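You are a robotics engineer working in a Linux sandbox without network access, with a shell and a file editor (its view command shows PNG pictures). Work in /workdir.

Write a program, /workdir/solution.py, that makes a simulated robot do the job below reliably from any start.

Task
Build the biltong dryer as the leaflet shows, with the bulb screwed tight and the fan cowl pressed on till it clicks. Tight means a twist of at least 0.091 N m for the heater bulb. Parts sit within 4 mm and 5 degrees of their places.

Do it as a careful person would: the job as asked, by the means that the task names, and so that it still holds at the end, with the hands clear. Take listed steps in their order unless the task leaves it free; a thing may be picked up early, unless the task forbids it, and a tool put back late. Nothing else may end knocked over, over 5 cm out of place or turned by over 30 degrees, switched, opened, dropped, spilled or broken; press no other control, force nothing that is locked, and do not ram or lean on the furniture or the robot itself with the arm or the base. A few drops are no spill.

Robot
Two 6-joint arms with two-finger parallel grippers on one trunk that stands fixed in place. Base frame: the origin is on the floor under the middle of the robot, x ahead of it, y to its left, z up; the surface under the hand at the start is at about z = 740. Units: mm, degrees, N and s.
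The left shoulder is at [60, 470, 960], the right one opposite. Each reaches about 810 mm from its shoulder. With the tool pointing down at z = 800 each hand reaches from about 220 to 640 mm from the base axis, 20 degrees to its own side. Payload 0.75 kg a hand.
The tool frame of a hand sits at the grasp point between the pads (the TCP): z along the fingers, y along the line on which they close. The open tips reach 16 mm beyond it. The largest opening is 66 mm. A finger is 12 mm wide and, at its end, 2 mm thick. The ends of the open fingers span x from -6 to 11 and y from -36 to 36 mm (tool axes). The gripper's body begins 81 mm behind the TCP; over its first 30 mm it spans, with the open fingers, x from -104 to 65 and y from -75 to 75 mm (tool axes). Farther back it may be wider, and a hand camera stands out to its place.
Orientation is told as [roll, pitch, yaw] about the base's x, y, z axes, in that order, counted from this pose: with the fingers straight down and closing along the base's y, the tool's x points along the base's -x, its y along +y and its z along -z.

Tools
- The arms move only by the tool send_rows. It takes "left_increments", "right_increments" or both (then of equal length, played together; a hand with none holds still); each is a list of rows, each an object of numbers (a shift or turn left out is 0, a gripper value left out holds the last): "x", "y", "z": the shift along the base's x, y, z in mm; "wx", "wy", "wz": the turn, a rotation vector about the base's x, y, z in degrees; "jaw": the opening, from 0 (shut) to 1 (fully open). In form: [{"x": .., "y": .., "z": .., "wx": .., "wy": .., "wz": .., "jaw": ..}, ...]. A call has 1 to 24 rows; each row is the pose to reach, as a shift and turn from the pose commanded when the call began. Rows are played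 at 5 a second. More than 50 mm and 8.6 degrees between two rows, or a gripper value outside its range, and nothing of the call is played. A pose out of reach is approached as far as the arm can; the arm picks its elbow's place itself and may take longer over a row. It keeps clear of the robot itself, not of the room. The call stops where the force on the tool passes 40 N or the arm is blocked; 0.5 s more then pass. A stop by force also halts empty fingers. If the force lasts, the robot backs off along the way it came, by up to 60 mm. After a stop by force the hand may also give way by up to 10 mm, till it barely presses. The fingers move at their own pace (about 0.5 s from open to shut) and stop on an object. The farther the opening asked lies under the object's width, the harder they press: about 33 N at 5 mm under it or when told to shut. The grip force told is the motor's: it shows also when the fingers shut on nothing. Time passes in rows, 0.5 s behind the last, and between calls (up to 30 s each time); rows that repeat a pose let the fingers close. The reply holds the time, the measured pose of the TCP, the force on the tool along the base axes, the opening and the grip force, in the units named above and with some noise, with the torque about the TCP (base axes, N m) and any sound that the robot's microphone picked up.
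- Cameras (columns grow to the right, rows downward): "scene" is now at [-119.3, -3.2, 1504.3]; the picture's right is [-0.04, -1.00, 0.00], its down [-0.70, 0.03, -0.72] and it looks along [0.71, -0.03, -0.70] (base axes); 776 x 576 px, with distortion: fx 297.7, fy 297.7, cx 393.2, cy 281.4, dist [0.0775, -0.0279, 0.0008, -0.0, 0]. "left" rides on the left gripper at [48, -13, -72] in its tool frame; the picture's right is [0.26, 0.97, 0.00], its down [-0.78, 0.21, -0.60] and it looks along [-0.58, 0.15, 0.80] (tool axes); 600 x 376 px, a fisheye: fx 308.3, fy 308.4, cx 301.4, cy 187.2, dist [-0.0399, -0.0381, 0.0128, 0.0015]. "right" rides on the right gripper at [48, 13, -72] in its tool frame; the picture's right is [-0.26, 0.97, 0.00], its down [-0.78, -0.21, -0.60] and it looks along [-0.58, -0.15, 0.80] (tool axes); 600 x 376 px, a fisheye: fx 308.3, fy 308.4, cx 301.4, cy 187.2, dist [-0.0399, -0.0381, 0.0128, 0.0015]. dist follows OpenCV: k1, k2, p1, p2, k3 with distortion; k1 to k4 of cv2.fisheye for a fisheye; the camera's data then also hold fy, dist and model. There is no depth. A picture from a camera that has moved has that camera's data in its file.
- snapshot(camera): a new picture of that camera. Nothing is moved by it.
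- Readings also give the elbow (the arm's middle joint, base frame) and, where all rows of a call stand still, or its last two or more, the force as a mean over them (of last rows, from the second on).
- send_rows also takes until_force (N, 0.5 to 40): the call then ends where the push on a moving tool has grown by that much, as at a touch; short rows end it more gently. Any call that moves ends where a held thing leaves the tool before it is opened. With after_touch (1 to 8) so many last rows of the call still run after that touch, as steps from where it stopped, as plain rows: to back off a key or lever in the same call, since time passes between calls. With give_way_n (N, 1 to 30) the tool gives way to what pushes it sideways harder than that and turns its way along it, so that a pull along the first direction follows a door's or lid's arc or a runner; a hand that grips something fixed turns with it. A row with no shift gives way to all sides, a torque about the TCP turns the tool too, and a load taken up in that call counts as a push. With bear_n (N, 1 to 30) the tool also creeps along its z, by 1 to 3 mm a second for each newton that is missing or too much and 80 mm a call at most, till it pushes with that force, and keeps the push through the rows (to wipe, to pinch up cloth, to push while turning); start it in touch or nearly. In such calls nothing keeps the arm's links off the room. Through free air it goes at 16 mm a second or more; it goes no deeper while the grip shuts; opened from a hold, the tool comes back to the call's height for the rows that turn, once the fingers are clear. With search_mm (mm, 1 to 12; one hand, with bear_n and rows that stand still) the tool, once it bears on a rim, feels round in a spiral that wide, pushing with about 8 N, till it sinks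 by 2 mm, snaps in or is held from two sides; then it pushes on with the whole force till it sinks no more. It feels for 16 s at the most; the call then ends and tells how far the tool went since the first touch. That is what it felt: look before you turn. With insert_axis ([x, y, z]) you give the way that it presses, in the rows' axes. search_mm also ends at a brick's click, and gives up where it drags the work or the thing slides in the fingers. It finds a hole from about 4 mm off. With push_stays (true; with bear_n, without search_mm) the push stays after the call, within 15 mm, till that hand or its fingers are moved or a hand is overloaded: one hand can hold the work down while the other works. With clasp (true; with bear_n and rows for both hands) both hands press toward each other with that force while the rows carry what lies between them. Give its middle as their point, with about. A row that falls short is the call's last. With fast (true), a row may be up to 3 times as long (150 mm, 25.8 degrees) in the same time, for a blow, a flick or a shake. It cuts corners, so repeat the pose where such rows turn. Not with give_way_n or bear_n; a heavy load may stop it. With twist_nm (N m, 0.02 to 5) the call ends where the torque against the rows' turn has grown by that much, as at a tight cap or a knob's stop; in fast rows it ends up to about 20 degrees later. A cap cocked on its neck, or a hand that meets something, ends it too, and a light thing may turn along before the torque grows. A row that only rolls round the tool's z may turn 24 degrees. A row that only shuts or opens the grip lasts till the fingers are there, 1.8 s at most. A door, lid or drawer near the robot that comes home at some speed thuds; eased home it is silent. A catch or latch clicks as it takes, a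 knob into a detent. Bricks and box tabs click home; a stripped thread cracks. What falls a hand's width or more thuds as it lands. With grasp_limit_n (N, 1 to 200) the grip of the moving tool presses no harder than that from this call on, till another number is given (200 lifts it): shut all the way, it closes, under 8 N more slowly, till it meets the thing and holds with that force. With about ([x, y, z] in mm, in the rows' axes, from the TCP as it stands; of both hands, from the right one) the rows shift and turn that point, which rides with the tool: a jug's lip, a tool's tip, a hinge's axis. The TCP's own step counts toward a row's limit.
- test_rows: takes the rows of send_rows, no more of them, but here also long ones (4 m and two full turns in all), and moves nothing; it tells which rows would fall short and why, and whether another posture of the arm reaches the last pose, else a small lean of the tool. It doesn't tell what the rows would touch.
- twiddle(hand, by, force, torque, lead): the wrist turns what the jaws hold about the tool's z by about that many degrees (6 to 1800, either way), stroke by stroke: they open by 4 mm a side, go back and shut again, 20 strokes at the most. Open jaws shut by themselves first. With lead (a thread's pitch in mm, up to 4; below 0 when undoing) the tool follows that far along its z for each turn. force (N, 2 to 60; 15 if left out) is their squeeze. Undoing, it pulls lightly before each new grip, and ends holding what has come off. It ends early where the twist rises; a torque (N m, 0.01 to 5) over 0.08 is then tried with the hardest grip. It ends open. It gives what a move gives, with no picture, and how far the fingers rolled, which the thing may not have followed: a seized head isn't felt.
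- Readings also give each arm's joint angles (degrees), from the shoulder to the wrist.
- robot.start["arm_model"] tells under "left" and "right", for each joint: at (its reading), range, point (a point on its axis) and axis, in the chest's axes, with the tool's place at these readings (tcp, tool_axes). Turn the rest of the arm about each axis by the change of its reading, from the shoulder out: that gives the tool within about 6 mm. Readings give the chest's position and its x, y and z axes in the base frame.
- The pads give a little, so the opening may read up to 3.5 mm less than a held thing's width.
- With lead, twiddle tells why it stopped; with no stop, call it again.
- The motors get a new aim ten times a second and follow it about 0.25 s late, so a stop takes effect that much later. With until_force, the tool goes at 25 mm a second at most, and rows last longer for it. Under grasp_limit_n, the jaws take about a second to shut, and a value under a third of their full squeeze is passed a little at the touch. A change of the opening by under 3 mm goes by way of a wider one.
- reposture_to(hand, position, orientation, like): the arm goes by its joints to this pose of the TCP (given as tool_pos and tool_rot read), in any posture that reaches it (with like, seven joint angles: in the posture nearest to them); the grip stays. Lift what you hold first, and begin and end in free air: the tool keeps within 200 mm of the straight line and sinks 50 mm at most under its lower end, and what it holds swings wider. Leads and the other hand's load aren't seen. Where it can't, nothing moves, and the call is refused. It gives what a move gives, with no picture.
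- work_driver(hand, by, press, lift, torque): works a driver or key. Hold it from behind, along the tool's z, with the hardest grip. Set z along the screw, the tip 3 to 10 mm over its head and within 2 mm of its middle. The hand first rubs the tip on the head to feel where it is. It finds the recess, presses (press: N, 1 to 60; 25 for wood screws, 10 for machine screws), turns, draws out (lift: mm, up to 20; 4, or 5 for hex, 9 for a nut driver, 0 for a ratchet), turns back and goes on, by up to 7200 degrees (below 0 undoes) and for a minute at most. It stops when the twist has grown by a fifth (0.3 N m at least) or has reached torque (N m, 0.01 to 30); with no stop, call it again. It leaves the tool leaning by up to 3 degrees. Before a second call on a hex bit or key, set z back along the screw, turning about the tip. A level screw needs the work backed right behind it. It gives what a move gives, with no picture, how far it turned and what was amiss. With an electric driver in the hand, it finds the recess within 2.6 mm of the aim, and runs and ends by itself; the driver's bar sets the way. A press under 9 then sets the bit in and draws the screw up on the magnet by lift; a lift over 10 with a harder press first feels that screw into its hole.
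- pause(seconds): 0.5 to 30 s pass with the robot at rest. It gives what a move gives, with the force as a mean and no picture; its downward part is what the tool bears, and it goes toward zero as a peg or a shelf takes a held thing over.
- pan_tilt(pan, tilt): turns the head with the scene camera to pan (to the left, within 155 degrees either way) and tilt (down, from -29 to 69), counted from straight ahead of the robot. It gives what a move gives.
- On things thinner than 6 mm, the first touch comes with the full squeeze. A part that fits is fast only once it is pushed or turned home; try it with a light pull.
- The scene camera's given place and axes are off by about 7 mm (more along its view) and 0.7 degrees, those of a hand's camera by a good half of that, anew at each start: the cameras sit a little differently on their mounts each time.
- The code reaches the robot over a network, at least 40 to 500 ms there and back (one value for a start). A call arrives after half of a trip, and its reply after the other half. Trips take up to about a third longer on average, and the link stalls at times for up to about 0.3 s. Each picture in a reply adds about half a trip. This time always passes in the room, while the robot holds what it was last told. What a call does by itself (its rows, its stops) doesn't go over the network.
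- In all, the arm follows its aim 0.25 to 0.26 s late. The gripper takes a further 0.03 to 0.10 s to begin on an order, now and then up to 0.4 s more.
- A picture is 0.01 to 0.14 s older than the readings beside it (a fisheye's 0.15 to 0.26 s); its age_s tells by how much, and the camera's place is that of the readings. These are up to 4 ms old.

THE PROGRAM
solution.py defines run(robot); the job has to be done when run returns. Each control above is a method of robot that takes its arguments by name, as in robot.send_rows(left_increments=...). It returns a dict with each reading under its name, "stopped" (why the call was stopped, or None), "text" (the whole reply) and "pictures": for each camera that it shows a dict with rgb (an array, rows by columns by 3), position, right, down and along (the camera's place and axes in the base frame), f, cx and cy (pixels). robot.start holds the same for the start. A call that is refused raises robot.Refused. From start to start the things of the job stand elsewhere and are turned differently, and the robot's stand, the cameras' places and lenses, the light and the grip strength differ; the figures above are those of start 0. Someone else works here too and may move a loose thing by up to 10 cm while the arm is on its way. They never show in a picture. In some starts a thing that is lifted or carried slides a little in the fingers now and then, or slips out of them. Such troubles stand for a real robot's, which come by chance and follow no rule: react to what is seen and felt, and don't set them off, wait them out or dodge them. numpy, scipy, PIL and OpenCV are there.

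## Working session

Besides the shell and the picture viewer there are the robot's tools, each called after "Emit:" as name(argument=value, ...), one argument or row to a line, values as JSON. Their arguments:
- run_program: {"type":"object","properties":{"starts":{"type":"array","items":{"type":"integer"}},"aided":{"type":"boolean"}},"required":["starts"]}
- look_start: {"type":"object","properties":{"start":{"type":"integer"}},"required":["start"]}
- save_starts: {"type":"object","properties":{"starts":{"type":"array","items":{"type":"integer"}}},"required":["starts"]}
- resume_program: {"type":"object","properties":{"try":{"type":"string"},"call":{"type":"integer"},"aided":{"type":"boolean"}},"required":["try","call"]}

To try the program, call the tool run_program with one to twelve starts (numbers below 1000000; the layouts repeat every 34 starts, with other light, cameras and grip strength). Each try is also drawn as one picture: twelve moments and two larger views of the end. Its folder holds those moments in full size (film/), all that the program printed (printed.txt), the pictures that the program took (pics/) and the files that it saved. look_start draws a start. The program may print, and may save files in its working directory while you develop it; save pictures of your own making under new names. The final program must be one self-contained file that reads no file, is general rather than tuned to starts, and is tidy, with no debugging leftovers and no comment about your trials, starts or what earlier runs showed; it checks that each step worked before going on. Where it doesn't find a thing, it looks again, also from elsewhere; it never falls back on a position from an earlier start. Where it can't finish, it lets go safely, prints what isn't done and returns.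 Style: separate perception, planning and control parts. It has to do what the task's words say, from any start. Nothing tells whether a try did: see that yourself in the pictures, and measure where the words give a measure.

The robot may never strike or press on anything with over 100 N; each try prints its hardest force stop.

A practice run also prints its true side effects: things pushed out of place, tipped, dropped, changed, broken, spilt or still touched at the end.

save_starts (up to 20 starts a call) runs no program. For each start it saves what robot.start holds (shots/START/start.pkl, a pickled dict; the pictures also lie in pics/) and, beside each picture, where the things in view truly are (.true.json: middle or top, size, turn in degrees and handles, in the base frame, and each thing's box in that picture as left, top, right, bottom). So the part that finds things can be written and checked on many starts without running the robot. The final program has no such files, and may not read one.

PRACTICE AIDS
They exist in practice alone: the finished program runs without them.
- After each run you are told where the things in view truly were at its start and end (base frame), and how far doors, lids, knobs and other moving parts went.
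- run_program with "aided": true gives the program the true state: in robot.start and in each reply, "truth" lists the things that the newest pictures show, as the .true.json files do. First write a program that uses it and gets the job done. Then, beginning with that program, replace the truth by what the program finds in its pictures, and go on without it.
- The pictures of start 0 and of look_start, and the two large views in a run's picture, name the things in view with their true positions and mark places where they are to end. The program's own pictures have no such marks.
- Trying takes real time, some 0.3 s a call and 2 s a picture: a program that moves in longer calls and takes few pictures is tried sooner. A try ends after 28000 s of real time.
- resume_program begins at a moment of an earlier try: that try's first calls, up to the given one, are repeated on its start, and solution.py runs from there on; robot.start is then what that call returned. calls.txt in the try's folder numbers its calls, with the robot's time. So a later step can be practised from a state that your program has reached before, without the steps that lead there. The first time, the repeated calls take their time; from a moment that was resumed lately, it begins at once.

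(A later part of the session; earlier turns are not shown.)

```bash
cd /workdir; cat src/7_job.py | tail -c +29001; cat src/6_control.py
```

```text
# ======================================================================================
# Control
# ======================================================================================

ROW_KEYS = ("x", "y", "z", "wx", "wy", "wz")
ROWS_A_SECOND, MOST_ROWS = 5, 24
FINE = np.array([0.3, 0.3, 1.2, 0.5, 0.5, 0.4])
COARSE = np.array([1.2, 1.2, 1.8, 0.8, 0.8, 0.8])
SIDEWAYS = np.array([1.0, 1.0, 10, 1.5, 1.5, 0.8])
SOFTNESS = np.array([0, 0.22, 0.15, 0.58, 0.33, 0])  # degrees for each N m


def sag_and_friction(hand, joints, mass):
    """How far each soft joint hangs below its command, and how far it can be off that without moving."""
    _, upper, _, fore, wrist, tool = link_poses(hand, joints)
    torque = np.zeros(6)
    for kg, link, along, bearers in ((0.65, upper, 208, 2), (0.47, fore, 180, 3), (0.64, wrist, 117, 6), (mass, tool, 25, 6)):
        rises = jacobian(hand, joints, (link @ move(z=along))[:3, 3])[2]
        torque[:bearers] -= kg * 9.81e-3 * np.degrees(rises[:bearers])
    return (SOFTNESS * torque + [0, 0.18, -0.04, 0, 0, 0],
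            [0, 0.12, 0.075, 0.12, 0.17, 0] * np.abs(torque) + [0.14, 0.46, 0.22, 0.12, 0.2, 0.2])


class Arm:
    """One arm: what it reads, what it holds, and the moves that it can make. Postures and poses are true ones."""

    def __init__(self, robot, hand):
        self.robot, self.hand = robot, hand
        self.calibration = Calibration(hand)
        self.twin = self.load = self.hold = self.held_gap = self.origin = self.refuge = self.command = None
        self.push, self.in_command, self.heard_click = 0.0, False, False
        self._note(robot.start)

    @property
    def joints(self):
        return self.reading + self.calibration.offsets

    @property
    def tool(self):
        return tool_pose(self.hand, self.joints)

    def pieces(self):
        return arm_pieces(self.hand, self.joints, self.gap)

    def _note(self, reply):
        pose = move(*reply[f"{self.hand}_tool_pos"])
        pose[:3, :3] = Rotation.from_euler("xyz", reply[f"{self.hand}_tool_rot"], degrees=True).as_matrix()
        self.reading = joints_for(self.hand, pose @ FINGERS_DOWN)
        self.gap = reply[f"{self.hand}_finger_gap"]
        self.heard_click |= any(sound in reply["text"] for sound in ("heard: snap", "click"))
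        if self.twin and reply["stopped"]:
            self.lose_command()
            self.twin.lose_command()
        if self.load and self.gap < max(self.held_gap - 6, self.held_gap / 3):
            lost, self.load = self.load, None
            lost.pose = self.origin
            raise Trouble(f"the {lost.kind.name} slipped out of the fingers", lost)
        if self.load:
            self.load.pose = self.tool @ self.hold
        return reply

    def _aim(self, joints):
        """The joint angles to command so that the arm rests in a posture with its push, and the friction there."""
        sag, friction = sag_and_friction(self.hand, joints, self.load.kind.mass if self.load else 0)
        if self.push:
            foot = (tool_pose(self.hand, joints) @ (self.hold if self.load else PINCH))[:3, 3]
            sag = sag + SOFTNESS * self.push * np.degrees(jacobian(self.hand, joints, foot)[2]) / 1000
        return joints - self.calibration.offsets - sag, friction

    def _commands(self, postures, lead=0.0):
        """Poses to command so that the joints pass through the postures, each ahead by the joints' friction."""
        last = self.joints
        for joints in postures:
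            aim, friction = self._aim(joints)
            lead, last = np.clip(lead + 4 * (joints - last), -friction, friction), joints
            yield tool_pose(self.hand, aim + lead)

    def _resting_command(self, joints):
        return tool_pose(self.hand, self._aim(joints)[0])

    def lose_command(self):
        """At the start and after any stop, both arms rest without a push, under commands that aren't told."""
        self.push, self.in_command = 0.0, False
        self.command = self._resting_command(self.joints)

    def take_command(self):
        """Rows count from the commanded pose. This sets it, and the arm stays where it is."""
        angles = Rotation.from_matrix((self.command @ FINGERS_DOWN)[:3, :3]).as_euler("xyz", degrees=True)
        with contextlib.suppress(self.robot.Refused):
            reply = self.robot.reposture_to(hand=self.hand, position=self.command[:3, 3].tolist(), orientation=angles.tolist())
            self.in_command = True
            self._note(reply)

    def play(self, commands, gap=None, **options):
        """Sends poses as rows, in as many calls as it takes. Returns the last reply."""
        poses = []
        for last, pose in itertools.pairwise([self.command, *commands]):
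            step = difference(pose, last)
            count = 1 + int(max(norm(step[:3]) / 48, norm(step[3:]) / 8.3))
            poses += [displaced(last, step * (i + 1) / count) for i in range(count)]
        jaw = {} if gap is None else {"jaw": float(np.clip(gap / WIDEST_GAP, 0, 1))}
        for batch in np.array_split(poses, -(-len(poses) // MOST_ROWS)):
            rows = [dict(zip(ROW_KEYS, difference(pose, self.command).tolist()), **jaw) for pose in batch]
            reply = self.robot.send_rows(**{f"{self.hand}_increments": rows}, **options)
            self.command = batch[-1]
            if self._note(reply)["stopped"]:
                break
        return reply

    def follow(self, path, speed=170.0, gap=None, push=0.0):
        """Goes through the postures, pressing down with so many newtons, and comes to rest at the last."""
        if not self.in_command:
            self.take_command()
        postures, self.push = [self.joints], push
        for start, goal in itertools.pairwise([self.joints, *path[1:]]):
            postures += list(np.linspace(start, goal, 2 + int(way_length(start, goal) * ROWS_A_SECOND / speed))[1:])
        postures[-1:] = [postures[-1] + share * (postures[-2] - postures[-1]) for share in (0.4, 0.1, 0, 0, 0)]
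        reply = self.play([*self._commands(postures, 4 * (postures[2] - postures[0])), self._resting_command(postures[-1])], gap)
        if reply["stopped"]:
            raise Trouble(f"the {self.hand} arm was stopped: {reply['stopped']}")

    def glide(self, tool, speed=80.0, gap=None):
        self.follow(straight_path(self.hand, self.tool, tool), speed, gap)

    def settle(self, goal, offset=np.eye(4), tolerance=FINE):
        """Nudges the joints till a frame on the tool is at the goal. The sticky shoulder is spared small steps."""
        for _ in range(8):
            frame = self.tool @ offset
            error = difference(goal, frame) / tolerance
            if np.abs(error).max() < 1:
                break
            slopes = jacobian(self.hand, self.joints, frame[:3, 3]) / tolerance[:, None]
            step = np.linalg.solve(slopes.T @ slopes + 0.5 * np.eye(6), slopes.T @ error)
            if abs(step[1]) < 0.2:
                step = np.linalg.solve(slopes.T @ slopes + np.diag([0.5, 1e6, 0.5, 0.5, 0.5, 0.5]), slopes.T @ error)
            self.play([*self._commands([self.joints + step] * 2), self._resting_command(self.joints + step)])

    def set_gap(self, gap):
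        if abs(min(gap, WIDEST_GAP) - self.gap) > 1.5:
            self.play([self.command] * 2, gap)

    def grip(self, thing, width):
        """Shuts the fingers on a thing, which they centre and square between them."""
        self.set_gap(0)
        if not max(width - 5, width / 5) < self.gap < width + (7 if thing.kind in PANELS else 3):
            self.set_gap(max(width, self.gap) + OPEN_TO_TAKE)
            raise Trouble(f"the fingers missed the {thing.kind.name}", thing)
        self.load, self.origin, self.hold, self.held_gap = thing, thing.pose, inv(self.tool) @ thing.pose, min(self.gap, width)

    def release(self):
        """Lets what the load stands on take its weight, and opens the fingers a little."""
        self.load, self.push = None, 0.0
        self.play([self._resting_command(self.joints)] * 2)
        self.set_gap(self.gap + 1 + OPEN_TO_LEAVE)

    def carry(self, poses, speed, push=0.0):
        """Takes the load through poses that lie close together."""
        tools = [self.tool, *(poses @ inv(self.hold))]
        self.follow([self.joints] + [joints for a, b in itertools.pairwise(tools)
                                     for joints in straight_path(self.hand, a, b)[1:]], speed, push=push)

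    def screw(self, angles, torque):
        """Turns the tool clockwise about its axis under a light push. Returns whether the torque stopped it."""
        self.push = 1.5
        start = self._resting_command(self.joints)
        self.play([start] * 2)
        stopped = self.play(start @ turn(Z, angles), twist_nm=torque)["stopped"]
        self.release()
        return stopped

    def press(self, tool):
        """Presses down harder and harder till a click is heard, and eases off again."""
        posture = joints_for(self.hand, tool)
        for push in (4, 10, 16, 22, 28, 33, 37):
            self.follow([self.joints, posture], push=push)
            if self.heard_click:
                break
        self.follow([self.joints, posture], push=push / 2)
```

```bash
cd /workdir; cat src/5_planning.py | head -c 27000
```

```text
# ======================================================================================
# Planning: postures, paths and views
# ======================================================================================

JOINT_LEVERS = np.array([8.0, 8.0, 7.0, 4.0, 4.0, 2.5])  # roughly how far a degree in each joint moves the hand
ROOMY = 80.0
CHANCE = np.random.default_rng(0)


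class Trouble(Exception):
    """A step that didn't work or can't be done as things stand, with the thing whose pose is now in doubt."""

    def __init__(self, message, thing=None):
        super().__init__(message)
        self.thing = thing


def strain(joints):
    """How awkward postures are: near a joint's end, a straight elbow or a straight wrist. Infinite if unusable."""
    room = np.minimum(joints - JOINT_LOW, JOINT_HIGH + [0, 3, 0, 0, 0, 0] - joints).min(-1)
    bend, nod = joints[..., 2] - ELBOW_KINK, joints[..., 4]
    cost = sum((np.maximum(0, easy - angle) / scale) ** 2
               for angle, easy, scale in ((bend, 50, 18), (nod, 45, 18), (room, 16, 8)))
    return np.where((room > 6) & (bend > 17) & (nod > 17), cost, np.inf)


def way_length(start, goal):
    return norm((goal - start) * JOINT_LEVERS, axis=-1)


def clearance(centres, radii, obstacles, enough=ROOMY):
    """For each set of balls, the least distance to the obstacles."""
    room = np.full(centres.shape[:-1], float(enough))
    radii = np.broadcast_to(radii, room.shape)
    low, high = (np.moveaxis(centres, -1, 0).copy() + way * radii for way in (-1, 1))
    for thing in obstacles:
        corners = apply(thing.pose, thing.kind.bounds.corners)
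        least, most = corners.min(0) - enough, corners.max(0) + enough
        near = (low[Z] < most[Z]) & (low[X] < most[X]) & (low[Y] < most[Y]) & (high[X] > least[X]) & (high[Y] > least[Y])
        if near.any():
            near = np.nonzero(near)
            local = apply(inv(thing.pose), centres[near])
            room[near] = np.minimum(room[near], np.min([solid.distance(local) for solid in thing.kind.bulk], 0) - radii[near])
    return room.min(-1)


class Space:
    """Where one arm can go with its fingers at a gap and with a load, which is given in the tool's frame."""

    def __init__(self, hand, obstacles, gap, load=None):
        self.hand, self.obstacles, self.loaded = hand, obstacles, load is not None
        pieces = hand_pieces(np.eye(4), gap) + ([load] if load else [])
        self.centres = np.vstack([apply(piece.pose, piece.kind.beads[:, :3]) for piece in pieces])
        kinds = [piece.kind for piece in pieces] + [LOWER_LINK, UPPER_LINK]
        self.radii = np.concatenate([kind.beads[:, 3] for kind in kinds])

    def clearance(self, joints, enough=ROOMY, floor=TABLE_Z):
        _, upper, _, fore, _, tool = link_poses(self.hand, joints)
        centres = np.concatenate([apply(tool, self.centres), apply(fore, LOWER_LINK.beads[:, :3]),
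                                  apply(upper, UPPER_LINK.beads[:, :3])], -2)
        return np.minimum(clearance(centres, self.radii, self.obstacles, enough),
                          (centres[..., 2] - self.radii).min(-1) - floor)

    def palm_room(self, joints, kind, pose):
        """How far the palm is from the table and from the thing between the fingers."""
        centres = apply(tool_pose(self.hand, joints), PALM.beads[:, :3])
        return np.minimum(clearance(centres, PALM.beads[:, 3], [Thing(kind, pose)]),
                          (centres[..., 2] - PALM.beads[:, 3]).min(-1) - TABLE_Z) - 5

    def palm_clearance(self, joints):
        return clearance(apply(tool_pose(self.hand, joints), PALM.beads[:, :3]), PALM.beads[:, 3], self.obstacles, 40)

    def _waypoints(self, ends, count):
        """Postures over both ends and round the way between them, with the hand leaning as it does at the ends."""
        tools = tool_pose(self.hand, ends)
        steps = np.array([25, 50, 90, 150, 220])[:, None]
        exits = np.concatenate([move(z=steps) @ tools, tools @ move(z=-steps)]).reshape(-1, 4, 4)
        share = np.clip(CHANCE.uniform(-0.2, 1.2, (count, 1)), 0, 1)
        poses = turn(Z, CHANCE.normal(0, 90, count)) @ tools[share[:, 0].round().astype(int)]
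        poses[:, :3, 3] = (tools[0, :3, 3] + share * (tools[1, :3, 3] - tools[0, :3, 3])
                           + CHANCE.normal((-30, 0, 110), (90, 90, 70), (count, 3)))
        direct = ends[0] + share * (ends[1] - ends[0]) + CHANCE.normal([0, -15, 0, 0, 0, 0], 12, (count, 6))
        joints = np.vstack([joints_for(self.hand, np.vstack([exits, poses])), direct[::3]])
        return joints[np.isfinite(strain(joints))]

    def path(self, start, goal):
        """Postures that lead from start to goal, well clear of things and with a load kept upright if that can be."""
        ends = np.array([start, goal])
        if not np.all((goal > JOINT_LOW + 1) & (goal < JOINT_HIGH - 1)):
            raise Trouble(f"the {self.hand} arm doesn't reach")
        end_room, end_ups = self.clearance(ends), tool_pose(self.hand, ends)[:, 2, :3]
        half_lean = np.degrees(np.arccos(np.clip(end_ups[0] @ end_ups[1], -1, 1))) / 2

        def free(joints):
            needed = np.minimum(margin, (end_room - 1.5 + margin / 200 * way_length(joints[:, None], ends)).min(1))
            upright = (tool_pose(self.hand, joints)[:, 2, :3] @ end_ups.T).max(1) > np.cos(np.radians(half_lean + sway))
            return (self.clearance(joints, margin + 1) > needed) & (upright | (not self.loaded))

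        def passable(a, b):
            joints = np.linspace(a, b, 3 + int(way_length(a, b) / 18))
            return free(joints[2::5]).all() and free(joints).all()

        for margin, sway, count in ((30, 20, 150), (18, 20, 300), (18, 40, 400), (6, 50, 600)):
            if passable(start, goal):
                return ends
            waypoints = self._waypoints(ends, count)
            nodes = np.vstack([ends, waypoints[free(waypoints)]])
            route = shortest_route(nodes, ROOMY - self.clearance(nodes), passable)
            if route:
                return nodes[route]
        raise Trouble(f"the {self.hand} arm finds no free way")


def shortest_route(nodes, tolls, passable):
    """The postures' numbers on a way from the first to the second. Only the legs of promising ways are tested."""
    lengths = way_length(nodes[:, None], nodes) ** 1.4 / 10 + tolls + 1
    passed = set()
    for _ in range(250):
        before = dijkstra(csr_matrix(lengths), indices=0, return_predecessors=True)[1]
        if before[1] < 0:
            break
        route = [1]
        while route[0]:
            route.insert(0, before[route[0]])
        for a, b in set(itertools.pairwise(route)) - passed:
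            if passable(nodes[a], nodes[b]):
                passed.add((a, b))
                lengths[a, b] /= 3
            else:
                lengths[a, b] = lengths[b, a] = 0
        if passed.issuperset(itertools.pairwise(route)):
            for index in range(len(route) - 2, 0, -1):
                if passable(nodes[route[index - 1]], nodes[route[index + 1]]):
                    del route[index]
            return route
    return None


def straight_path(hand, start, goal):
    """Postures that take the tool along a straight line."""
    change = difference(goal, start)
    shares = np.linspace(0, 1, 2 + int(norm(change) / 8))
    joints = joints_for(hand, np.array([displaced(start, share * change) for share in shares]))
    if not np.all((joints > JOINT_LOW + 1) & (joints < JOINT_HIGH - 1)) or joints[:, 2].min() < ELBOW_KINK + 6:
        raise Trouble(f"the {hand} arm doesn't reach")
    return joints


def parking_posture(hand):
    """High up beside the work, and out of the head's view of it."""
    joints = joints_for(hand, move(300, 440 * SIDE[hand], 1075) @ FINGERS_DOWN)
    return joints * [1, 1, 1, 1, 1, 0]


def looking_postures(hand, mount, targets, distances, headings, dips):
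    """Postures in which the camera has each target just beyond the fingertips."""
    cameras = (move(*np.transpose(targets)) @ turn(Z, headings) @ turn(Y, 90 + dips) @ move(z=-distances)
               @ turn(Y, -10) @ turn(Z, 90))
    return joints_for(hand, cameras @ inv(mount))


def visibility(camera, points, things):
    """How well a hand's camera at this pose would show each point, from 0 to 1."""
    offsets = points - camera[:3, 3]
    distance, rays = norm(offsets, axis=1), unit(offsets)
    local = rays @ camera[:3, :3]
    shown = (local[:, 2] > 0.62) & (np.abs(local[:, 1]) < 0.5)
    shown[shown] = first_hits(things, camera[:3, 3], rays[shown])[0] > distance[shown] - 3
    return shown * np.minimum(1, 260 / distance)


def watching_posture(space, mount, part, landmarks, facing):
    """A posture from which a hand sees a part and the landmarks well, looking roughly along or against facing."""
    foot, count = part.pose[:3, 3], 3000
    lowest = min(-50, 0.7 * (landmarks[0].pose[2, 3] - foot[2]))
    targets = foot + CHANCE.uniform(lowest, min(70, part.kind.height + 20), (count, 1)) * [0, 0, 1]
    headings = bearing(foot - SHOULDER[space.hand]) + CHANCE.uniform(-110, 110, count)
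    joints = looking_postures(space.hand, mount, targets, CHANCE.uniform(160, 380, count), headings,
                              CHANCE.uniform(15, 65, count))
    joints = joints[strain(joints) < 1][:500]
    joints = joints[space.clearance(joints) > 35][:100]
    if not len(joints):
        raise Trouble(f"the {space.hand} hand has no place to watch from")
    own = apply(part.pose, part.kind.bounds.corners * [1.1, 1.1, 0.7])
    marks = np.vstack([apply(thing.pose, thing.kind.bulk[0].corners) for thing in landmarks])

    def worth(posture):
        tool = tool_pose(space.hand, posture)
        shown = visibility(tool @ mount, np.vstack([own, marks]), space.obstacles + hand_pieces(tool, WIDEST_GAP)[:2])
        squareness = abs(unit((foot - (tool @ mount)[:3, 3]) * [1, 1, 0]) @ facing)
        return shown[:len(own)].mean() * (0.15 + shown[len(own):].mean()) * (0.6 + min(squareness, 0.8))

    return max(joints, key=worth)


class Tour:
    """Chooses views of the table for the hands, each showing most of what has been seen least."""

    def __init__(self, table, area, height=TABLE_Z + 35):
        points = grid(*[np.arange(low, high, 35) for low, high in area.T], [height])
        self.table, self.points = table, points[table.distance(points) < 40]
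        self.unseen = np.ones(len(self.points))
        self.visited = {hand: [] for hand in HANDS}

    def next_view(self, space, mount, landmarks, lowest, margin):
        """The next posture for a hand, unlike its earlier ones and with landmarks in view."""
        hand, count = space.hand, 1500
        targets = CHANCE.choice(self.points, count)
        headings = bearing(targets - SHOULDER[hand]) + CHANCE.uniform(-130, 130, count)
        joints = looking_postures(hand, mount, targets, CHANCE.uniform(200, 400, count), headings,
                                  CHANCE.uniform(45, 95, count))
        joints = joints[strain(joints) < 1]
        tips = tool_pose(hand, joints)[:, :3, 3]
        joints = joints[(tips[:, 2] > lowest) & (self.table.distance(tips + [60, 0, 0]) < -100)
                        & (norm((tips - SHOULDER[hand])[:, :2], axis=1) > 220)][:150]
        joints = joints[space.clearance(joints) > margin][:60]
        if not len(joints):
            raise Trouble(f"the {hand} hand has no place to look from")
        corners = np.vstack([apply(thing.pose, thing.kind.bulk[0].corners) for thing in landmarks] + [self.points[:1]])
        shown = np.array([visibility(tool @ mount, np.vstack([self.points, corners]),
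                                     space.obstacles + hand_pieces(tool, WIDEST_GAP)[:2]) for tool in tool_pose(hand, joints)])
        steepness = np.clip(1.3 * unit((tool_pose(hand, joints) @ mount)[:, None, :3, 3] - self.points)[..., 2], 0, 1)
        ground, marks = shown[:, :len(self.points)] * steepness, shown[:, len(self.points):]
        novelty = np.min([np.full(len(joints), 90.0)] + [norm((joints - earlier) * [0.5, 1, 1, 1, 1, 0.5], axis=1)
                                                         for earlier in self.visited[hand]], 0)
        best = np.argmax(ground @ self.unseen * novelty * (1 + np.minimum(marks.sum(1), 8)))
        self.unseen *= 1 - 0.7 * ground[best]
        self.visited[hand].append(joints[best])
        return joints[best]


# ======================================================================================
# Planning: grips, transfers and where to build
# ======================================================================================

PINCH = move(3.5, 0, 10)
OPEN_TO_TAKE, OPEN_TO_LEAVE = 14.0, 7.0
STROKE = 154  # degrees that the wrist turns the bulb at one go
STEADY = (BULB, DISH, SHIELD, ROD, LID, FAN, COWL)  # the kinds that can be set down on the bare table
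PANELS = (MESH, PANE)
Grip = collections.namedtuple("Grip", "hand width back_off pose held")  # the tool's pose as it takes, and as it holds


class Grips:
    """The ways to hold a kind, as tool poses in its frame. Those in one column come to the same hold.

    A family is (width, x, y, height of the fingertips, turns about z, largest tilt, cost). The hand tilts about
    the line on which it closes, so that the pads stay flat on the thing. Thin things can also be taken with
    the hand rolled to one side, as they right themselves in the fingers.
    """

    def __init__(self, kind, lift, rolls, *families):
        variants = []
        for width, x, y, tips, yaws, most_tilt, cost in families:
            for yaw, tilt in grid(yaws, np.linspace(-most_tilt, most_tilt, 1 + 2 * round(most_tilt / 7.5))):
                cosine, sine = np.cos(np.radians(tilt)), abs(np.sin(np.radians(tilt)))
                pinches = (move(x, y, tips + 4) @ turn(X, [0, *rolls]) @ move(z=7 * cosine + 5 * sine - 4)
                           @ turn(Z, yaw) @ FINGERS_DOWN @ turn(Y, tilt))
                depth = min((kind.height - tips) / (abs(cosine) + 1e-6), kind.bounds.half[:2].max() / (sine + 1e-6) + 7)
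                variants.append((pinches @ inv(PINCH), width, depth + 25, cost + (tilt / 50) ** 2))
        poses, self.widths, self.back_offs, self.costs = map(np.array, zip(*variants))
        self.poses = np.vstack(turn(Z, np.arange(0, 360, kind.period or 15))[:, None, None] @ poses.swapaxes(0, 1))
        self.lift, self.tried = lift, {hand: [] for hand in HANDS}

    def repeats(self, hand, tools):
        """How often each tool pose, or one much like it, has been tried on this kind."""
        return sum((norm(tools[:, :3, 3] - tool[:3, 3], axis=1) < 25) & (norm((tools - tool)[:, :3, :3], axis=(1, 2)) < 0.6)
                   for tool in self.tried[hand])

    def choose(self, hand, column, row, held_row):
        return Grip(hand, self.widths[column], self.back_offs[column], *self.poses[[row, held_row], column])


GRIPS = {kind: Grips(kind, *rest) for kind, *rest in (
    (BASE, 0, (), (44.6, 0, 0, DECK + 2, np.arange(0, 180, 15), 60, 0)),
    (LID, 30, (), (49.8, 0, 0, LID_DECK + 2, (0, 90), 60, 0)),
    (BULB, 35, (), (25.6, 0, 0, 27, [0], 68, 0), (25.6, 0, 0, 33, [0], 120, 3)),
    (DISH, 30, (), (45.4, 0, 0, 6, [90], 60, 0), (3, 21.2, 0, 7, (90, 270), 38, 3), (3, 0, 35.7, 7, (0, 180), 30, 4)),
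    (SHIELD, 40, (), (54, 0, 0, 40, [0], 68, 0), (54, 0, 0, 52, [0], 45, 2)),
    (POST, 45, (), (20, 0, 0, 155, [0], 90, 0)),
    (MESH, 58, (-14, -7, 7, 14), (4, 0, 0, 142, [0], 60, 0)),
    (PANE, 58, (-21, -14, -7, 7, 14, 21), *[(4, x, 0, 138, [0], 60, abs(x) / 10) for x in (-25, 0, 25)]),
    (ROD, 30, (-39, -30, -21, -14, -7, 7, 14, 21, 30, 39),
     *[(9.5, x, 0, 1, [0], 60, (x / 25) ** 2) for x in (-45, -25, 0, 25, 45)]),
    (FAN, 30, (), (38.6, 0, 0, 14, [0], 60, 0)),
    (COWL, 40, (), (57.7, 0, 0, 12, [0], 60, 0)))}


def handling_costs(hand, kind, pose, obstacles=None, height=None):
    """What each grip costs to take a thing from a pose, or to bring it there from a height above.

    Without obstacles this goes by posture alone, and the pose may be a stack.
    """
    if pose.ndim > 2 and len(pose) > 20:
        return np.concatenate([handling_costs(hand, kind, half, None, height) for half in np.array_split(pose, 2)])
    grips = GRIPS[kind]
    tools = pose[..., None, None, :, :] @ grips.poses
    roll = np.abs(tools[..., 2, 1])
    usable = (roll < (0.08 if height and kind is not ROD else 0.66)) & (tools[..., 2, 2] < 0.2)
    tools, columns = tools[usable], np.nonzero(usable)[-1]
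    joints = joints_for(hand, np.stack([tools, tools @ move(z=-grips.back_offs[columns]), move(z=height or grips.lift) @ tools]))
    costs = strain(joints).mean(0) + np.nan_to_num(np.maximum(0, 90 - joints[0, :, 2]) / 25) ** 2
    costs += 0 if height else 4 * grips.repeats(hand, tools)
    costs[np.ptp(joints, axis=0).max(-1) > 70] = np.inf
    for width in set(grips.widths) if obstacles is not None else ():
        space = Space(hand, obstacles, min(width + (OPEN_TO_LEAVE if height else OPEN_TO_TAKE), WIDEST_GAP))
        chosen = np.flatnonzero(np.isfinite(costs) & (grips.widths[columns] == width))
        for some in np.array_split(chosen, 1 + len(chosen) // 80):
            postures = np.concatenate([joints[:, some], joints[:2, some].mean(0, keepdims=True)])
            room = np.minimum(space.clearance(postures, 12, TABLE_Z - 12).min(0), space.palm_room(postures[0], kind, pose))
            costs[some] += np.interp(room, (-3, 0.5, 12), (12, 3, 0), left=np.inf)
    all_costs = np.where(usable, (roll / 0.13) ** 1.5, np.inf)
    all_costs[usable] += costs
    return all_costs


def taking_cost(thing, obstacles):
    return min(handling_costs(hand, thing.kind, thing.pose, obstacles).min() for hand in HANDS)


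def carrying_costs(hand, starts, ends):
    """How far the wrist turns between two tool poses, and how far that tips the load on the way."""
    first, last = joints_for(hand, starts), joints_for(hand, ends)
    upright = np.sum(tool_pose(hand, (first + last) / 2)[:, 2, :3] * unit((starts + ends)[:, 2, :3]), 1)
    return (norm((last - first)[:, 3:], axis=1) / 200) ** 2 + 12 * (1 - upright) + 100 * (upright < 0)


class Transfer:
    """The best way to take a thing from a pose to a goal, which it enters from a height above."""

    def __init__(self, kind, pose, goal, obstacles, height=None):
        grips = GRIPS[kind]
        self.goal, self.height, self.cost, self.grip = goal, height or ENTRIES[kind].height, np.inf, None
        for hand in HANDS:
            taking = handling_costs(hand, kind, pose, obstacles) + grips.costs
            if taking.min() >= self.cost:
                continue
            costs = taking[:, None] + handling_costs(hand, kind, goal, obstacles, self.height)
            cheapest = np.argsort(costs, None)[:min(np.isfinite(costs).sum(), 400)]
            rows, held_rows, columns = np.unravel_index(cheapest, costs.shape)
            costs = costs.flat[cheapest] + carrying_costs(hand, pose @ grips.poses[rows, columns], goal @ grips.poses[held_rows, columns])
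            space = Space(hand, obstacles, 0)
            for i in itertools.takewhile(lambda i: costs[i] < self.cost, np.argsort(costs)[:30]):
                grip = grips.choose(hand, columns[i], rows[i], held_rows[i])
                cost = costs[i] + (0 if height else ENTRIES[kind].side_costs(space, goal, inv(grip.held)).min())
                if cost < self.cost:
                    self.cost, self.grip = cost, grip


def next_transfer(parts, goals, things):
    """Which of like parts to fetch next and for which goal, so that no goal is walled in by the others."""
    def cost(part, goal, more=()):
        return min(Transfer(part.kind, part.pose, goal, [*(thing for thing in things if thing is not part), *more]).cost, 40)

    costs = np.array([[cost(part, goal) for goal in goals] for part in parts])

    def urgency(pair):
        others = [Thing(parts[0].kind, goal) for goal in np.delete(goals, pair[1], 0)]
        return costs[pair] < 40, cost(parts[pair[0]], goals[pair[1]], others) - 1.2 * costs[pair]

    return max(zip(*linear_sum_assignment(costs)), key=urgency)


def floor_gaps(kind, poses, things):
    """For each thing and each pose of a kind, how far their footprints are apart."""
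    gaps = np.empty((len(things), len(poses)), np.float32)
    own = poses[:, :2, :2]
    for gap, thing in zip(gaps, things):
        sides = thing.pose[:2, :3] * thing.kind.bounds.half
        heading = turn(Z, bearing(max(sides.T, key=norm)))[:2, :2]
        axes = np.concatenate([own, np.broadcast_to(heading, own.shape)], 2)
        apart = np.abs(np.einsum("ni,nij->nj", thing.middle[:2] - poses[:, :2, 3], axes))
        gap[:] = (apart - kind.bounds.half[:2] @ np.abs(own.transpose(0, 2, 1) @ axes) - np.abs(sides.T @ axes).sum(1)).max(1)
    return gaps


def lies_on(upper, lower):
    beads = upper.kind.beads
    return upper.middle[2] > lower.middle[2] + 4 and clearance(apply(upper.pose, beads[:, :3]), beads[:, 3], [lower]) < 4 \
        and upper.pose[2, 3] > lower.pose[2, 3] + 4


def edge_gaps(kind, poses, table):
    return -np.max([table.distance(apply(poses, corner[None])[:, 0]) for corner in kind.bounds.corners[::2]], 0)


def resting_place(thing, goal, table, obstacles, later_obstacles, keep_out, attitude):
    """A transfer to a free pose on the table from which a thing best gets on to its goal later; None if there is none."""
    kind, grips = thing.kind, GRIPS[thing.kind]
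    x, y, yaw = grid(*[np.arange(low, high, 20) for low, high in WORK_AREA.T], np.arange(0, kind.period or 360, 15)).T
    poses = move(x, y, TABLE_Z) @ turn(Z, yaw)
    room = np.minimum(floor_gaps(kind, poses, obstacles + keep_out).min(0), edge_gaps(kind, poses, table))
    poses, room = poses @ attitude, room - norm(attitude[:2, 3])
    reach = np.array([norm(poses[:, :2, 3] - SHOULDER[hand][:2], axis=1) for hand in HANDS])
    some = np.concatenate([CHANCE.permutation(np.flatnonzero((room > 12) & (reach.min(0) > 240) & (within < 660)))[:60]
                           for within in (reach.max(0), reach.min(0))])
    poses, to, on = poses[some], [], []
    for hand in HANDS:
        there = handling_costs(hand, kind, poses).min(1) + grips.costs
        to.append(there + handling_costs(hand, kind, thing.pose, obstacles).min(0))
        on.append(there + handling_costs(hand, kind, goal, later_obstacles, ENTRIES[kind].height).min(0))
    crowding = -np.minimum(room[some], 60) / 20
    order = np.argsort(np.min(to, (0, 2)) + np.minimum(np.min(on, (0, 2)), 40) + crowding)
    least, best = np.inf, None
    for count, i in enumerate(order[:50]):
        transfer = Transfer(kind, thing.pose, poses[i], obstacles, grips.lift)
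        cost = transfer.cost + min(Transfer(kind, poses[i], goal, later_obstacles).cost, 40) + crowding[i]
        if cost < least:
            least, best = cost, transfer
        if count > max(5, least):
            break
    return best


def allotment_costs(parts, goals, obstacles=None):
    """What it costs at best to bring like parts to their goals. Without obstacles, for each row of goals."""
    kind = parts[0].kind
    grips, costs = GRIPS[kind], 60.0
    for hand in HANDS:
        taking = np.array([handling_costs(hand, kind, part.pose, obstacles).min(0) for part in parts]) + grips.costs
        leaving = np.stack([handling_costs(hand, kind, goal, obstacles, ENTRIES[kind].height).min(-2)
                            for goal in np.moveaxis(goals, -3, 0)], -2)
        direct = (leaving[..., None, :] + taking).min(-1)
        relayed = leaving.min(-1, keepdims=True) + (3 if kind in STEADY else 25 if kind is POST else 60)
        costs = np.minimum(costs, np.minimum(direct, relayed))
    orders = np.array(list(itertools.permutations(range(len(parts)))))
    return costs[..., np.arange(len(parts)), orders].sum(-1).min(-1)


def scene_before(kind, things, base):
    """The things as they will stand when it is a kind's turn, with the base at this pose."""
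    earlier = list(itertools.takewhile(lambda other: other is not kind, PLACES))
    return ([thing for thing in things if thing.kind not in earlier + [BASE]] + [Thing(BASE, base)]
            + [Thing(other, base @ place) for other in earlier for place in PLACES[other]])


def screwing_postures(hand, bulb):
    """Postures with the tool on the axis of a bulb, or of each of a stack, and the wrist's last joint at its middle."""
    return joints_for(hand, bulb @ move(z=40) @ FINGERS_DOWN) * [1, 1, 1, 1, 1, 0]


def steadying_postures(hand, base):
    """Postures in which shut fingertips bear on the base far from its middle, with the hand leaning outward."""
    spots = np.vstack([grid([-102, 102], [-28, 28]), grid([-62, 62], [-67, 67])])
    index, swing, tilt, roll = grid(range(len(spots)), [-40, 0, 40], [30, 42, 54], np.arange(0, 360, 45)).T
    x, y = spots[index.astype(int)].T
    tools = (base @ move(x, y, DECK + 3) @ turn(Z, bearing(np.c_[x, y]) + swing) @ turn(Y, tilt) @ turn(Z, roll)
             @ FINGERS_DOWN @ move(-4, 0, -17))
    joints = joints_for(hand, np.stack([tools, move(z=25) @ tools]))
    return joints[0, np.isfinite(strain(joints)).all(0) & (np.ptp(joints, axis=0).max(1) < 40)]


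def screwing_plan(base, obstacles):
    """The hand that screws the bulb in, the posture in which its strokes begin, and that of the other hand."""
    choices = []
    for hand, other in itertools.permutations(HANDS):
        upright, holds = screwing_postures(hand, base @ PLACES[BULB][0]), steadying_postures(other, base)
        if not np.isfinite(strain(upright)) or not len(holds):
            continue
        hold_rooms = Space(other, obstacles + arm_pieces(hand, upright, 40)[3:], 0).clearance(holds, 30)
        for middle in range(-80, 81, 40):
            stroke = upright + (middle + SIDE[hand] * np.linspace(STROKE, -STROKE, 7)[:, None] / 2) * np.eye(6)[5]
            swept = [piece for tool in tool_pose(hand, stroke) for piece in hand_pieces(tool, 40)]
            rooms = np.minimum(hold_rooms, Space(other, swept, 0).clearance(holds, 30))
            rooms = np.minimum(rooms, Space(hand, obstacles, 40).palm_clearance(stroke).min())
            costs = np.where(rooms > 3, strain(upright) + strain(holds) + abs(middle) / 100 - rooms / 4, np.inf)
            choices.append((costs.min(), hand, stroke[0], holds[costs.argmin()]))
    cost, *plan = min(choices, key=lambda choice: choice[0], default=[np.inf])
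    if not np.isfinite(cost):
        raise Trouble("there is no room to hold the base and turn the bulb")
    return plan


def pressing_plan(cowl, obstacles):
    """The hand and posture with which to press two fingertips on the cowl's top."""
    yaw, tilt = grid(range(0, 360, 15), range(-40, 41, 10)).T
    tools = cowl @ move(z=COWL.height) @ turn(Z, yaw) @ FINGERS_DOWN @ turn(Y, tilt) @ move(-4, 0, -17)
    choices = []
    for hand in HANDS:
        joints = joints_for(hand, np.stack([tools, move(z=40) @ tools]))
        costs = strai
```

```bash
cd /workdir; cat src/5_planning.py | tail -c +27001
```

```text
n(joints).max(0) + (tilt / 25) ** 2 + np.abs(wrap(yaw, 90)) / 15 + joints[0, :, 1] / 20
        costs[(Space(hand, obstacles, 45).clearance(np.nan_to_num(joints[1])) < 20) | np.isnan(costs)] = np.inf
        choices.append((costs.min(), hand, joints[0, costs.argmin()]))
    return min(choices, key=lambda choice: choice[0])[1:]


def building_costs(base, things):
    """How awkward the build is with the base at a pose. A stack of poses is judged by the arms' postures alone."""
    costs = 2 * np.minimum(50, np.min([strain(screwing_postures(hand, base @ PLACES[BULB][0])) for hand in HANDS], 0))
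    for kind in (POST, MESH, PANE, LID):
        parts = [thing for thing in things if thing.kind is kind]
        obstacles = [thing for thing in scene_before(kind, things, base) if thing.kind is not kind] if base.ndim == 2 else None
        if parts:
            costs = costs + allotment_costs(parts, base[..., None, :, :] @ PLACES[kind][:len(parts)], obstacles)
    return costs


def cheapest_ways(tolls, start):
    """Costs and predecessors of the cheapest ways through a grid of x, y and yaw. Turning on the spot costs more."""
    index = np.arange(tolls.size).reshape(tolls.shape)
    free = np.flatnonzero(np.isfinite(tolls))
    steps = grid(*[(-1, 0, 1)] * 3)[:13].astype(int)
    ends = np.array([np.roll(index, step, (0, 1, 2)).flat[free] for step in steps])
    costs = (norm(steps, axis=1) + 1.5 * ~steps[:, :2].any(1))[:, None] * (tolls.flat[free] + tolls.flat[ends]) / 2
    usable = np.isfinite(costs)
    graph = csr_matrix((costs[usable], (np.broadcast_to(free, ends.shape)[usable], ends[usable])), (tolls.size,) * 2)
    return dijkstra(graph, directed=False, indices=start, return_predecessors=True)


def base_route(base, things, table):
    """The poses through which to slide the base to where both hands build best, and the things in its way."""
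    offsets = np.arange(-70, 70) * 10.0
    xs, ys = (at + offsets[np.abs(at + offsets - middle) < span] for at, middle, span in zip(base.middle, (500, 150), (300, 400)))
    x, y, yaw = grid(xs, ys, bearing(base.pose[:3, 0]) + np.arange(0, 180, 5)).T
    poses = move(x, y, base.pose[2, 3]) @ turn(Z, yaw)
    start = np.argmin(np.hypot(x - base.middle[0], y - base.middle[1]))
    loose = [thing for thing in things if thing.kind in STEADY]
    fixed = [thing for thing in things if thing not in loose + [base]]
    fixed_gaps, loose_gaps = floor_gaps(BASE, poses, fixed), floor_gaps(BASE, poses, loose)
    room = np.minimum(fixed_gaps.min(0), edge_gaps(BASE, poses, table) + 8)
    touched = loose_gaps < np.clip(loose_gaps[:, [start]] - 1, 0, 9)
    efforts = np.array([6.0 if thing.kind is LID else 2.5 for thing in loose])
    tolls = np.where(room > min(5, room[start] - 1), 0.05 + 0.02 * np.maximum(0, 15 - room) + 0.1 * efforts @ touched, np.inf)
    tolls = tolls.reshape(len(xs), len(ys), -1)
    tolls[[0, -1]] = tolls[:, [0, -1]] = np.inf
    lengths, before = cheapest_ways(tolls, start)
    reach = np.max([np.hypot(x - at[0], y - at[1]) for at in SHOULDER.values()], 0)
    ends = np.flatnonzero(np.isfinite(lengths) & (room > 12))
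    ends = np.r_[start, CHANCE.permutation(ends[np.argsort(reach[ends])][:9000])[:350]]
    tall = [thing.middle[2] + thing.kind.bounds.half[2] > TABLE_Z + 80 for thing in fixed]
    costs = np.maximum(0, 50 - fixed_gaps[tall][:, ends].min(0)) / 10
    choices = []
    for end, cost in zip(ends, costs):
        route = [end]
        while route[0] != start:
            route.insert(0, before[route[0]])
        in_way = touched[:, route].any(1)
        squeeze = np.maximum(0, min(12, room[start]) - room[route].min()) / 3
        turning = np.count_nonzero(np.diff(yaw[route]))
        choices.append((cost + efforts @ in_way + squeeze + 0.04 * len(route) + 0.12 * turning + 2 * (end != start), route, in_way))
    promising = np.argsort([choice[0] for choice in choices] + building_costs(poses[ends], things))[:30]
    _, route, in_way = choices[min(promising, key=lambda i: choices[i][0] + building_costs(poses[ends[i]], things))]
    return (move(x[route], y[route], base.pose[2, 3]) @ turn(Z, np.unwrap(yaw[route], period=180)),
            list(itertools.compress(loose, in_way)))


def flat_on_table(pose):
    return move(*pose[:2, 3], TABLE_Z) @ turn(Z, bearing(pose[:3, 0]))


def legs_of(route):
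    """Splits a route into legs of at most about 80 mm or 20 degrees."""
    steps = np.array([difference(after, before) for before, after in itertools.pairwise(route)])
    numbers = np.cumsum(np.maximum(norm(steps[:, :2], axis=1) / 80, np.abs(steps[:, 5]) / 20)).astype(int)
    return [route[1:][numbers == number][::-2][::-1] for number in np.unique(numbers)]


def rest_of_route(route, pose):
    """The route from a pose on, which lies on it or near it."""
    gaps = norm(apply(route, SOCKETS) - apply(pose, SOCKETS), axis=2).max(1)
    return np.concatenate([[pose], route[np.flatnonzero(gaps <= max(gaps.min(), 9)).max() + 1:]])


def sliding_grip(route, obstacles):
    """The grip on the base that takes it farthest along a route, and the number of poses that it gets through."""
    grips, choices = GRIPS[BASE], []
    for hand in HANDS:
        taking = handling_costs(hand, BASE, route[0], obstacles) + grips.costs
        joints = joints_for(hand, route[:, None, None] @ grips.poses)
        strains = np.where(np.abs(np.diff(joints, axis=0, prepend=joints[:1])).max(-1) < 30, strain(joints), np.inf)
        counts = np.isfinite(np.cumsum(strains, 0)).sum(0)
        costs = taking + np.nan_to_num(strains, posinf=0).mean(0) + 20 * (counts < len(route)) - counts
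        space = Space(hand, obstacles, grips.widths[0] + OPEN_TO_LEAVE)
        for i, j in zip(*np.unravel_index(np.argsort(costs, None)[:25], costs.shape)):
            if np.isfinite(costs[i, j]):
                count = np.cumprod(space.clearance(joints[:counts[i, j], i, j], 10) > 3).sum()
                cost = costs[i, j] + 20 * (count < counts[i, j]) + counts[i, j] - count
                choices += [(cost, grips.choose(hand, j, i, i), count)] if count > 1 else []
    if not choices:
        raise Trouble("no hand can take hold of the base")
    return min(choices, key=lambda choice: choice[0])[1:]


# ======================================================================================
# Planning: how each part goes in
# ======================================================================================

class Entry:
    """A part's way into its place. The arms are less exact than the fits, so most parts go in askew:
    one corner dips in where there is room, is swept home, and then guides the rest.

    height: how far above its place the part is brought. rim: the height below which it is in.
    stops, sweep, finish: points (x, y, z, share of the skew) of the leading corner, counted outward and up from
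    its place; the share may be given for x and y apart. The arm settles at each stop, within the tolerance,
    and finishes only if the part is in after the sweep.
    corner, skew: the leading corner; how steeply the part rises from it along x and y, and how far it is swung out.
    push, play: the force with which the sweep bears down, and how near its place that has to leave the corner.
    """

    def __init__(self, height, rim, stops, sweep=(), finish=((0, 0, 0, 0),), corner=(0, 0), skew=(0, 0, 0),
                 push=0.0, play=3.0, tolerance=(1.2, 1.2, 0.9, 0.8, 0.8, 0.5)):
        self.height, self.rim, self.stops, self.sweep, self.finish = height, rim, stops, list(sweep), finish
        self.corner, self.skew, self.tolerance = np.array(corner), np.array(skew), np.array(tolerance)
        self.push, self.play = push, play
        self.choices = grid(*[[-1, 1] if reach else [1] for reach in corner])
        self.ways = np.array([self.poses(self.stops + self.sweep, sides) for sides in self.choices])

    def lead(self, sides):
        return move(*self.corner * sides)

    def poses(self, points, sides):
        """The part's poses in its place's frame, when the corner on these sides of x and y leads."""
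        poses = []
        for x, y, z, *share in points:
            rise_x, rise_y, swing = self.skew * np.resize(share, 3) * [*sides, sides.prod()]
            poses.append(move(*(self.corner + (x, y)) * sides, z) @ from_twist(np.r_[0, 0, 0, -rise_y, rise_x, -swing]))
        return poses @ inv(self.lead(sides))

    def side_costs(self, space, goal, hold):
        """For each choice of leading sides, how much more awkward and cramped the skew makes it for the arm."""
        joints = joints_for(space.hand, goal @ self.ways @ inv(hold))
        room = space.palm_clearance(np.nan_to_num(joints)).min(1)
        straight = min(strain(joints_for(space.hand, goal @ inv(hold))), 10)
        return np.maximum(0, strain(joints).max(1) - straight) + np.interp(room, (-5, 5, 25), (12, 3, 0), left=np.inf)

    def best_sides(self, space, goal, hold):
        """The sides that can lead, easiest first."""
        costs = self.side_costs(space, goal, hold)
        if not np.isfinite(costs).any():
            raise Trouble(f"the {space.hand} arm doesn't reach the place")
        costs -= space.clearance(np.nan_to_num(joints_for(space.hand, goal @ self.ways @ inv(hold))), 25).min(1) / 4
        return [self.choices[i] for i in np.argsort(costs) if costs[i] < costs.min() + 2]

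    def caught(self, offset, sides):
        """Whether a part at this pose in its place's frame has its leading corner in."""
        *aside, up = (inv(self.lead(sides)) @ offset @ self.lead(sides))[:3, 3]
        return np.abs(aside).max() < self.play and up < self.rim - 2

    def rise(self, offset):
        """How high above its place the highest corner of such a part's foot is."""
        return apply(offset, grid(*zip(self.corner, -self.corner), [0]))[:, 2].max()


def lowest_release(space, tool):
    """How far above a tool pose the hand has to stay to be clear."""
    heights = np.arange(0, 50, 3)
    room = space.clearance(np.nan_to_num(joints_for(space.hand, move(z=heights) @ tool)), 10)
    return heights[np.argmax(room > min(-2, room.max() - 1))]


def straight_entry(height, rim, stir):
    """Short parts go straight down, and are stirred round under light pressure till they drop in."""
    turns = np.arange(17) / 8
    radii, depths = np.interp(turns, (0, 1, 2), (0, stir, 0)), np.interp(turns, (0, 1.3, 2), (rim - 1, rim - 3, 0))
    spiral = np.c_[radii * np.cos(2 * np.pi * turns), radii * np.sin(2 * np.pi * turns), depths, 0 * turns]
    return Entry(height, rim, [(0, 0, rim + 6, 0)], finish=spiral, tolerance=(0.8, 0.8, 2, 0.8, 0.8, 0.6))


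def panel_entry(half_length, swing):
    """The posts rock at a touch. Each is pushed back by an edge, and falls onto it as that slides past the slot.

    The panel comes down swung out like a door, takes the first post, pushes it back, and swings shut on the second.
    """
    first = [(0.5, y, 145, 1) for y in (4, -4, 2.5, 0)]
    second = [(x, 0, 143, share) for x, share in ((7.5, 1), (7.5, 0.2), (0, 0.2), (0, -0.3), (0, 0.15), (0, 0))]
    return Entry(185, 166, [(-12, 4, 178, 1), (-12, 4, 145, 1)], first + second + [(0, 0, 115, 0)],
                 corner=(half_length, 0), skew=(0, 0, swing), play=6, tolerance=(1.2, 1.2, 4, 0.8, 0.8, 0.5))


PANEL_SHAKE = move(0, np.array([0, 4, -4, 2, 0]), 115)
ENTRIES = {
    BULB: straight_entry(35, 8, 3),
    DISH: Entry(28, 4.5, [(-3, -3, 9, 1), (-3, -3, 1.5, 1)], [(4, 4, 0.5, 1), (4, 4, 0.5, 0)], corner=(22.7, 37.2),
                skew=(8, 5, 0), push=0.5),
    SHIELD: straight_entry(72, 8, 1.5),
    POST: Entry(42, 24, [(-5, -5, 29, 1)], [(-5, -5, 21, 1), (4, 4, 19.5, 1)],
                [(4, 4, 14.5, 0.55), (1, 1, 7.5, 0), (0, 0, 0, 0)], (10, 10), (11.5, 11.5, 0), push=1.5, play=2.0),
    MESH: panel_entry(49, 9.5),
    PANE: panel_entry(84, 5.7),
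    ROD: straight_entry(30, 8, 0),
    LID: Entry(30, 8, [(4, 4, 15, 1), (4, 4, 3.5, 1), (-2.5, 4, 3.5, 1), (-2.5, 4, 3.5, 0, 1), (0, -2.5, 3.5, 0, 0.8),
                       (0, -2.5, 2.5, 0)], corner=(100, 65), skew=(3, 4.5, 0), tolerance=(0.5, 0.6, 1.2, 0.4, 0.4, 0.25)),
    FAN: Entry(32, 12.3, [(-4, -4, 18, 1)], [(-4, -4, 10, 1), (3, 3, 8.5, 1)], [(3, 3, 3, 0), (0, 0, 0, 0)],
               (20, 20), (10, 10, 0), push=1.0),
    COWL: Entry(45, 12.3, [(2, 2, 29, 1), (2, 2, 16, 1), (2, 2, 6.5, 1), (-2.5, -2.5, 6.5, 1), (-2.5, -2.5, 6.5, 0)],
                corner=(25, 25), skew=(11, 11, 0), tolerance=(0.8, 0.8, 1.2, 0.8, 0.8, 0.5)),
}
```

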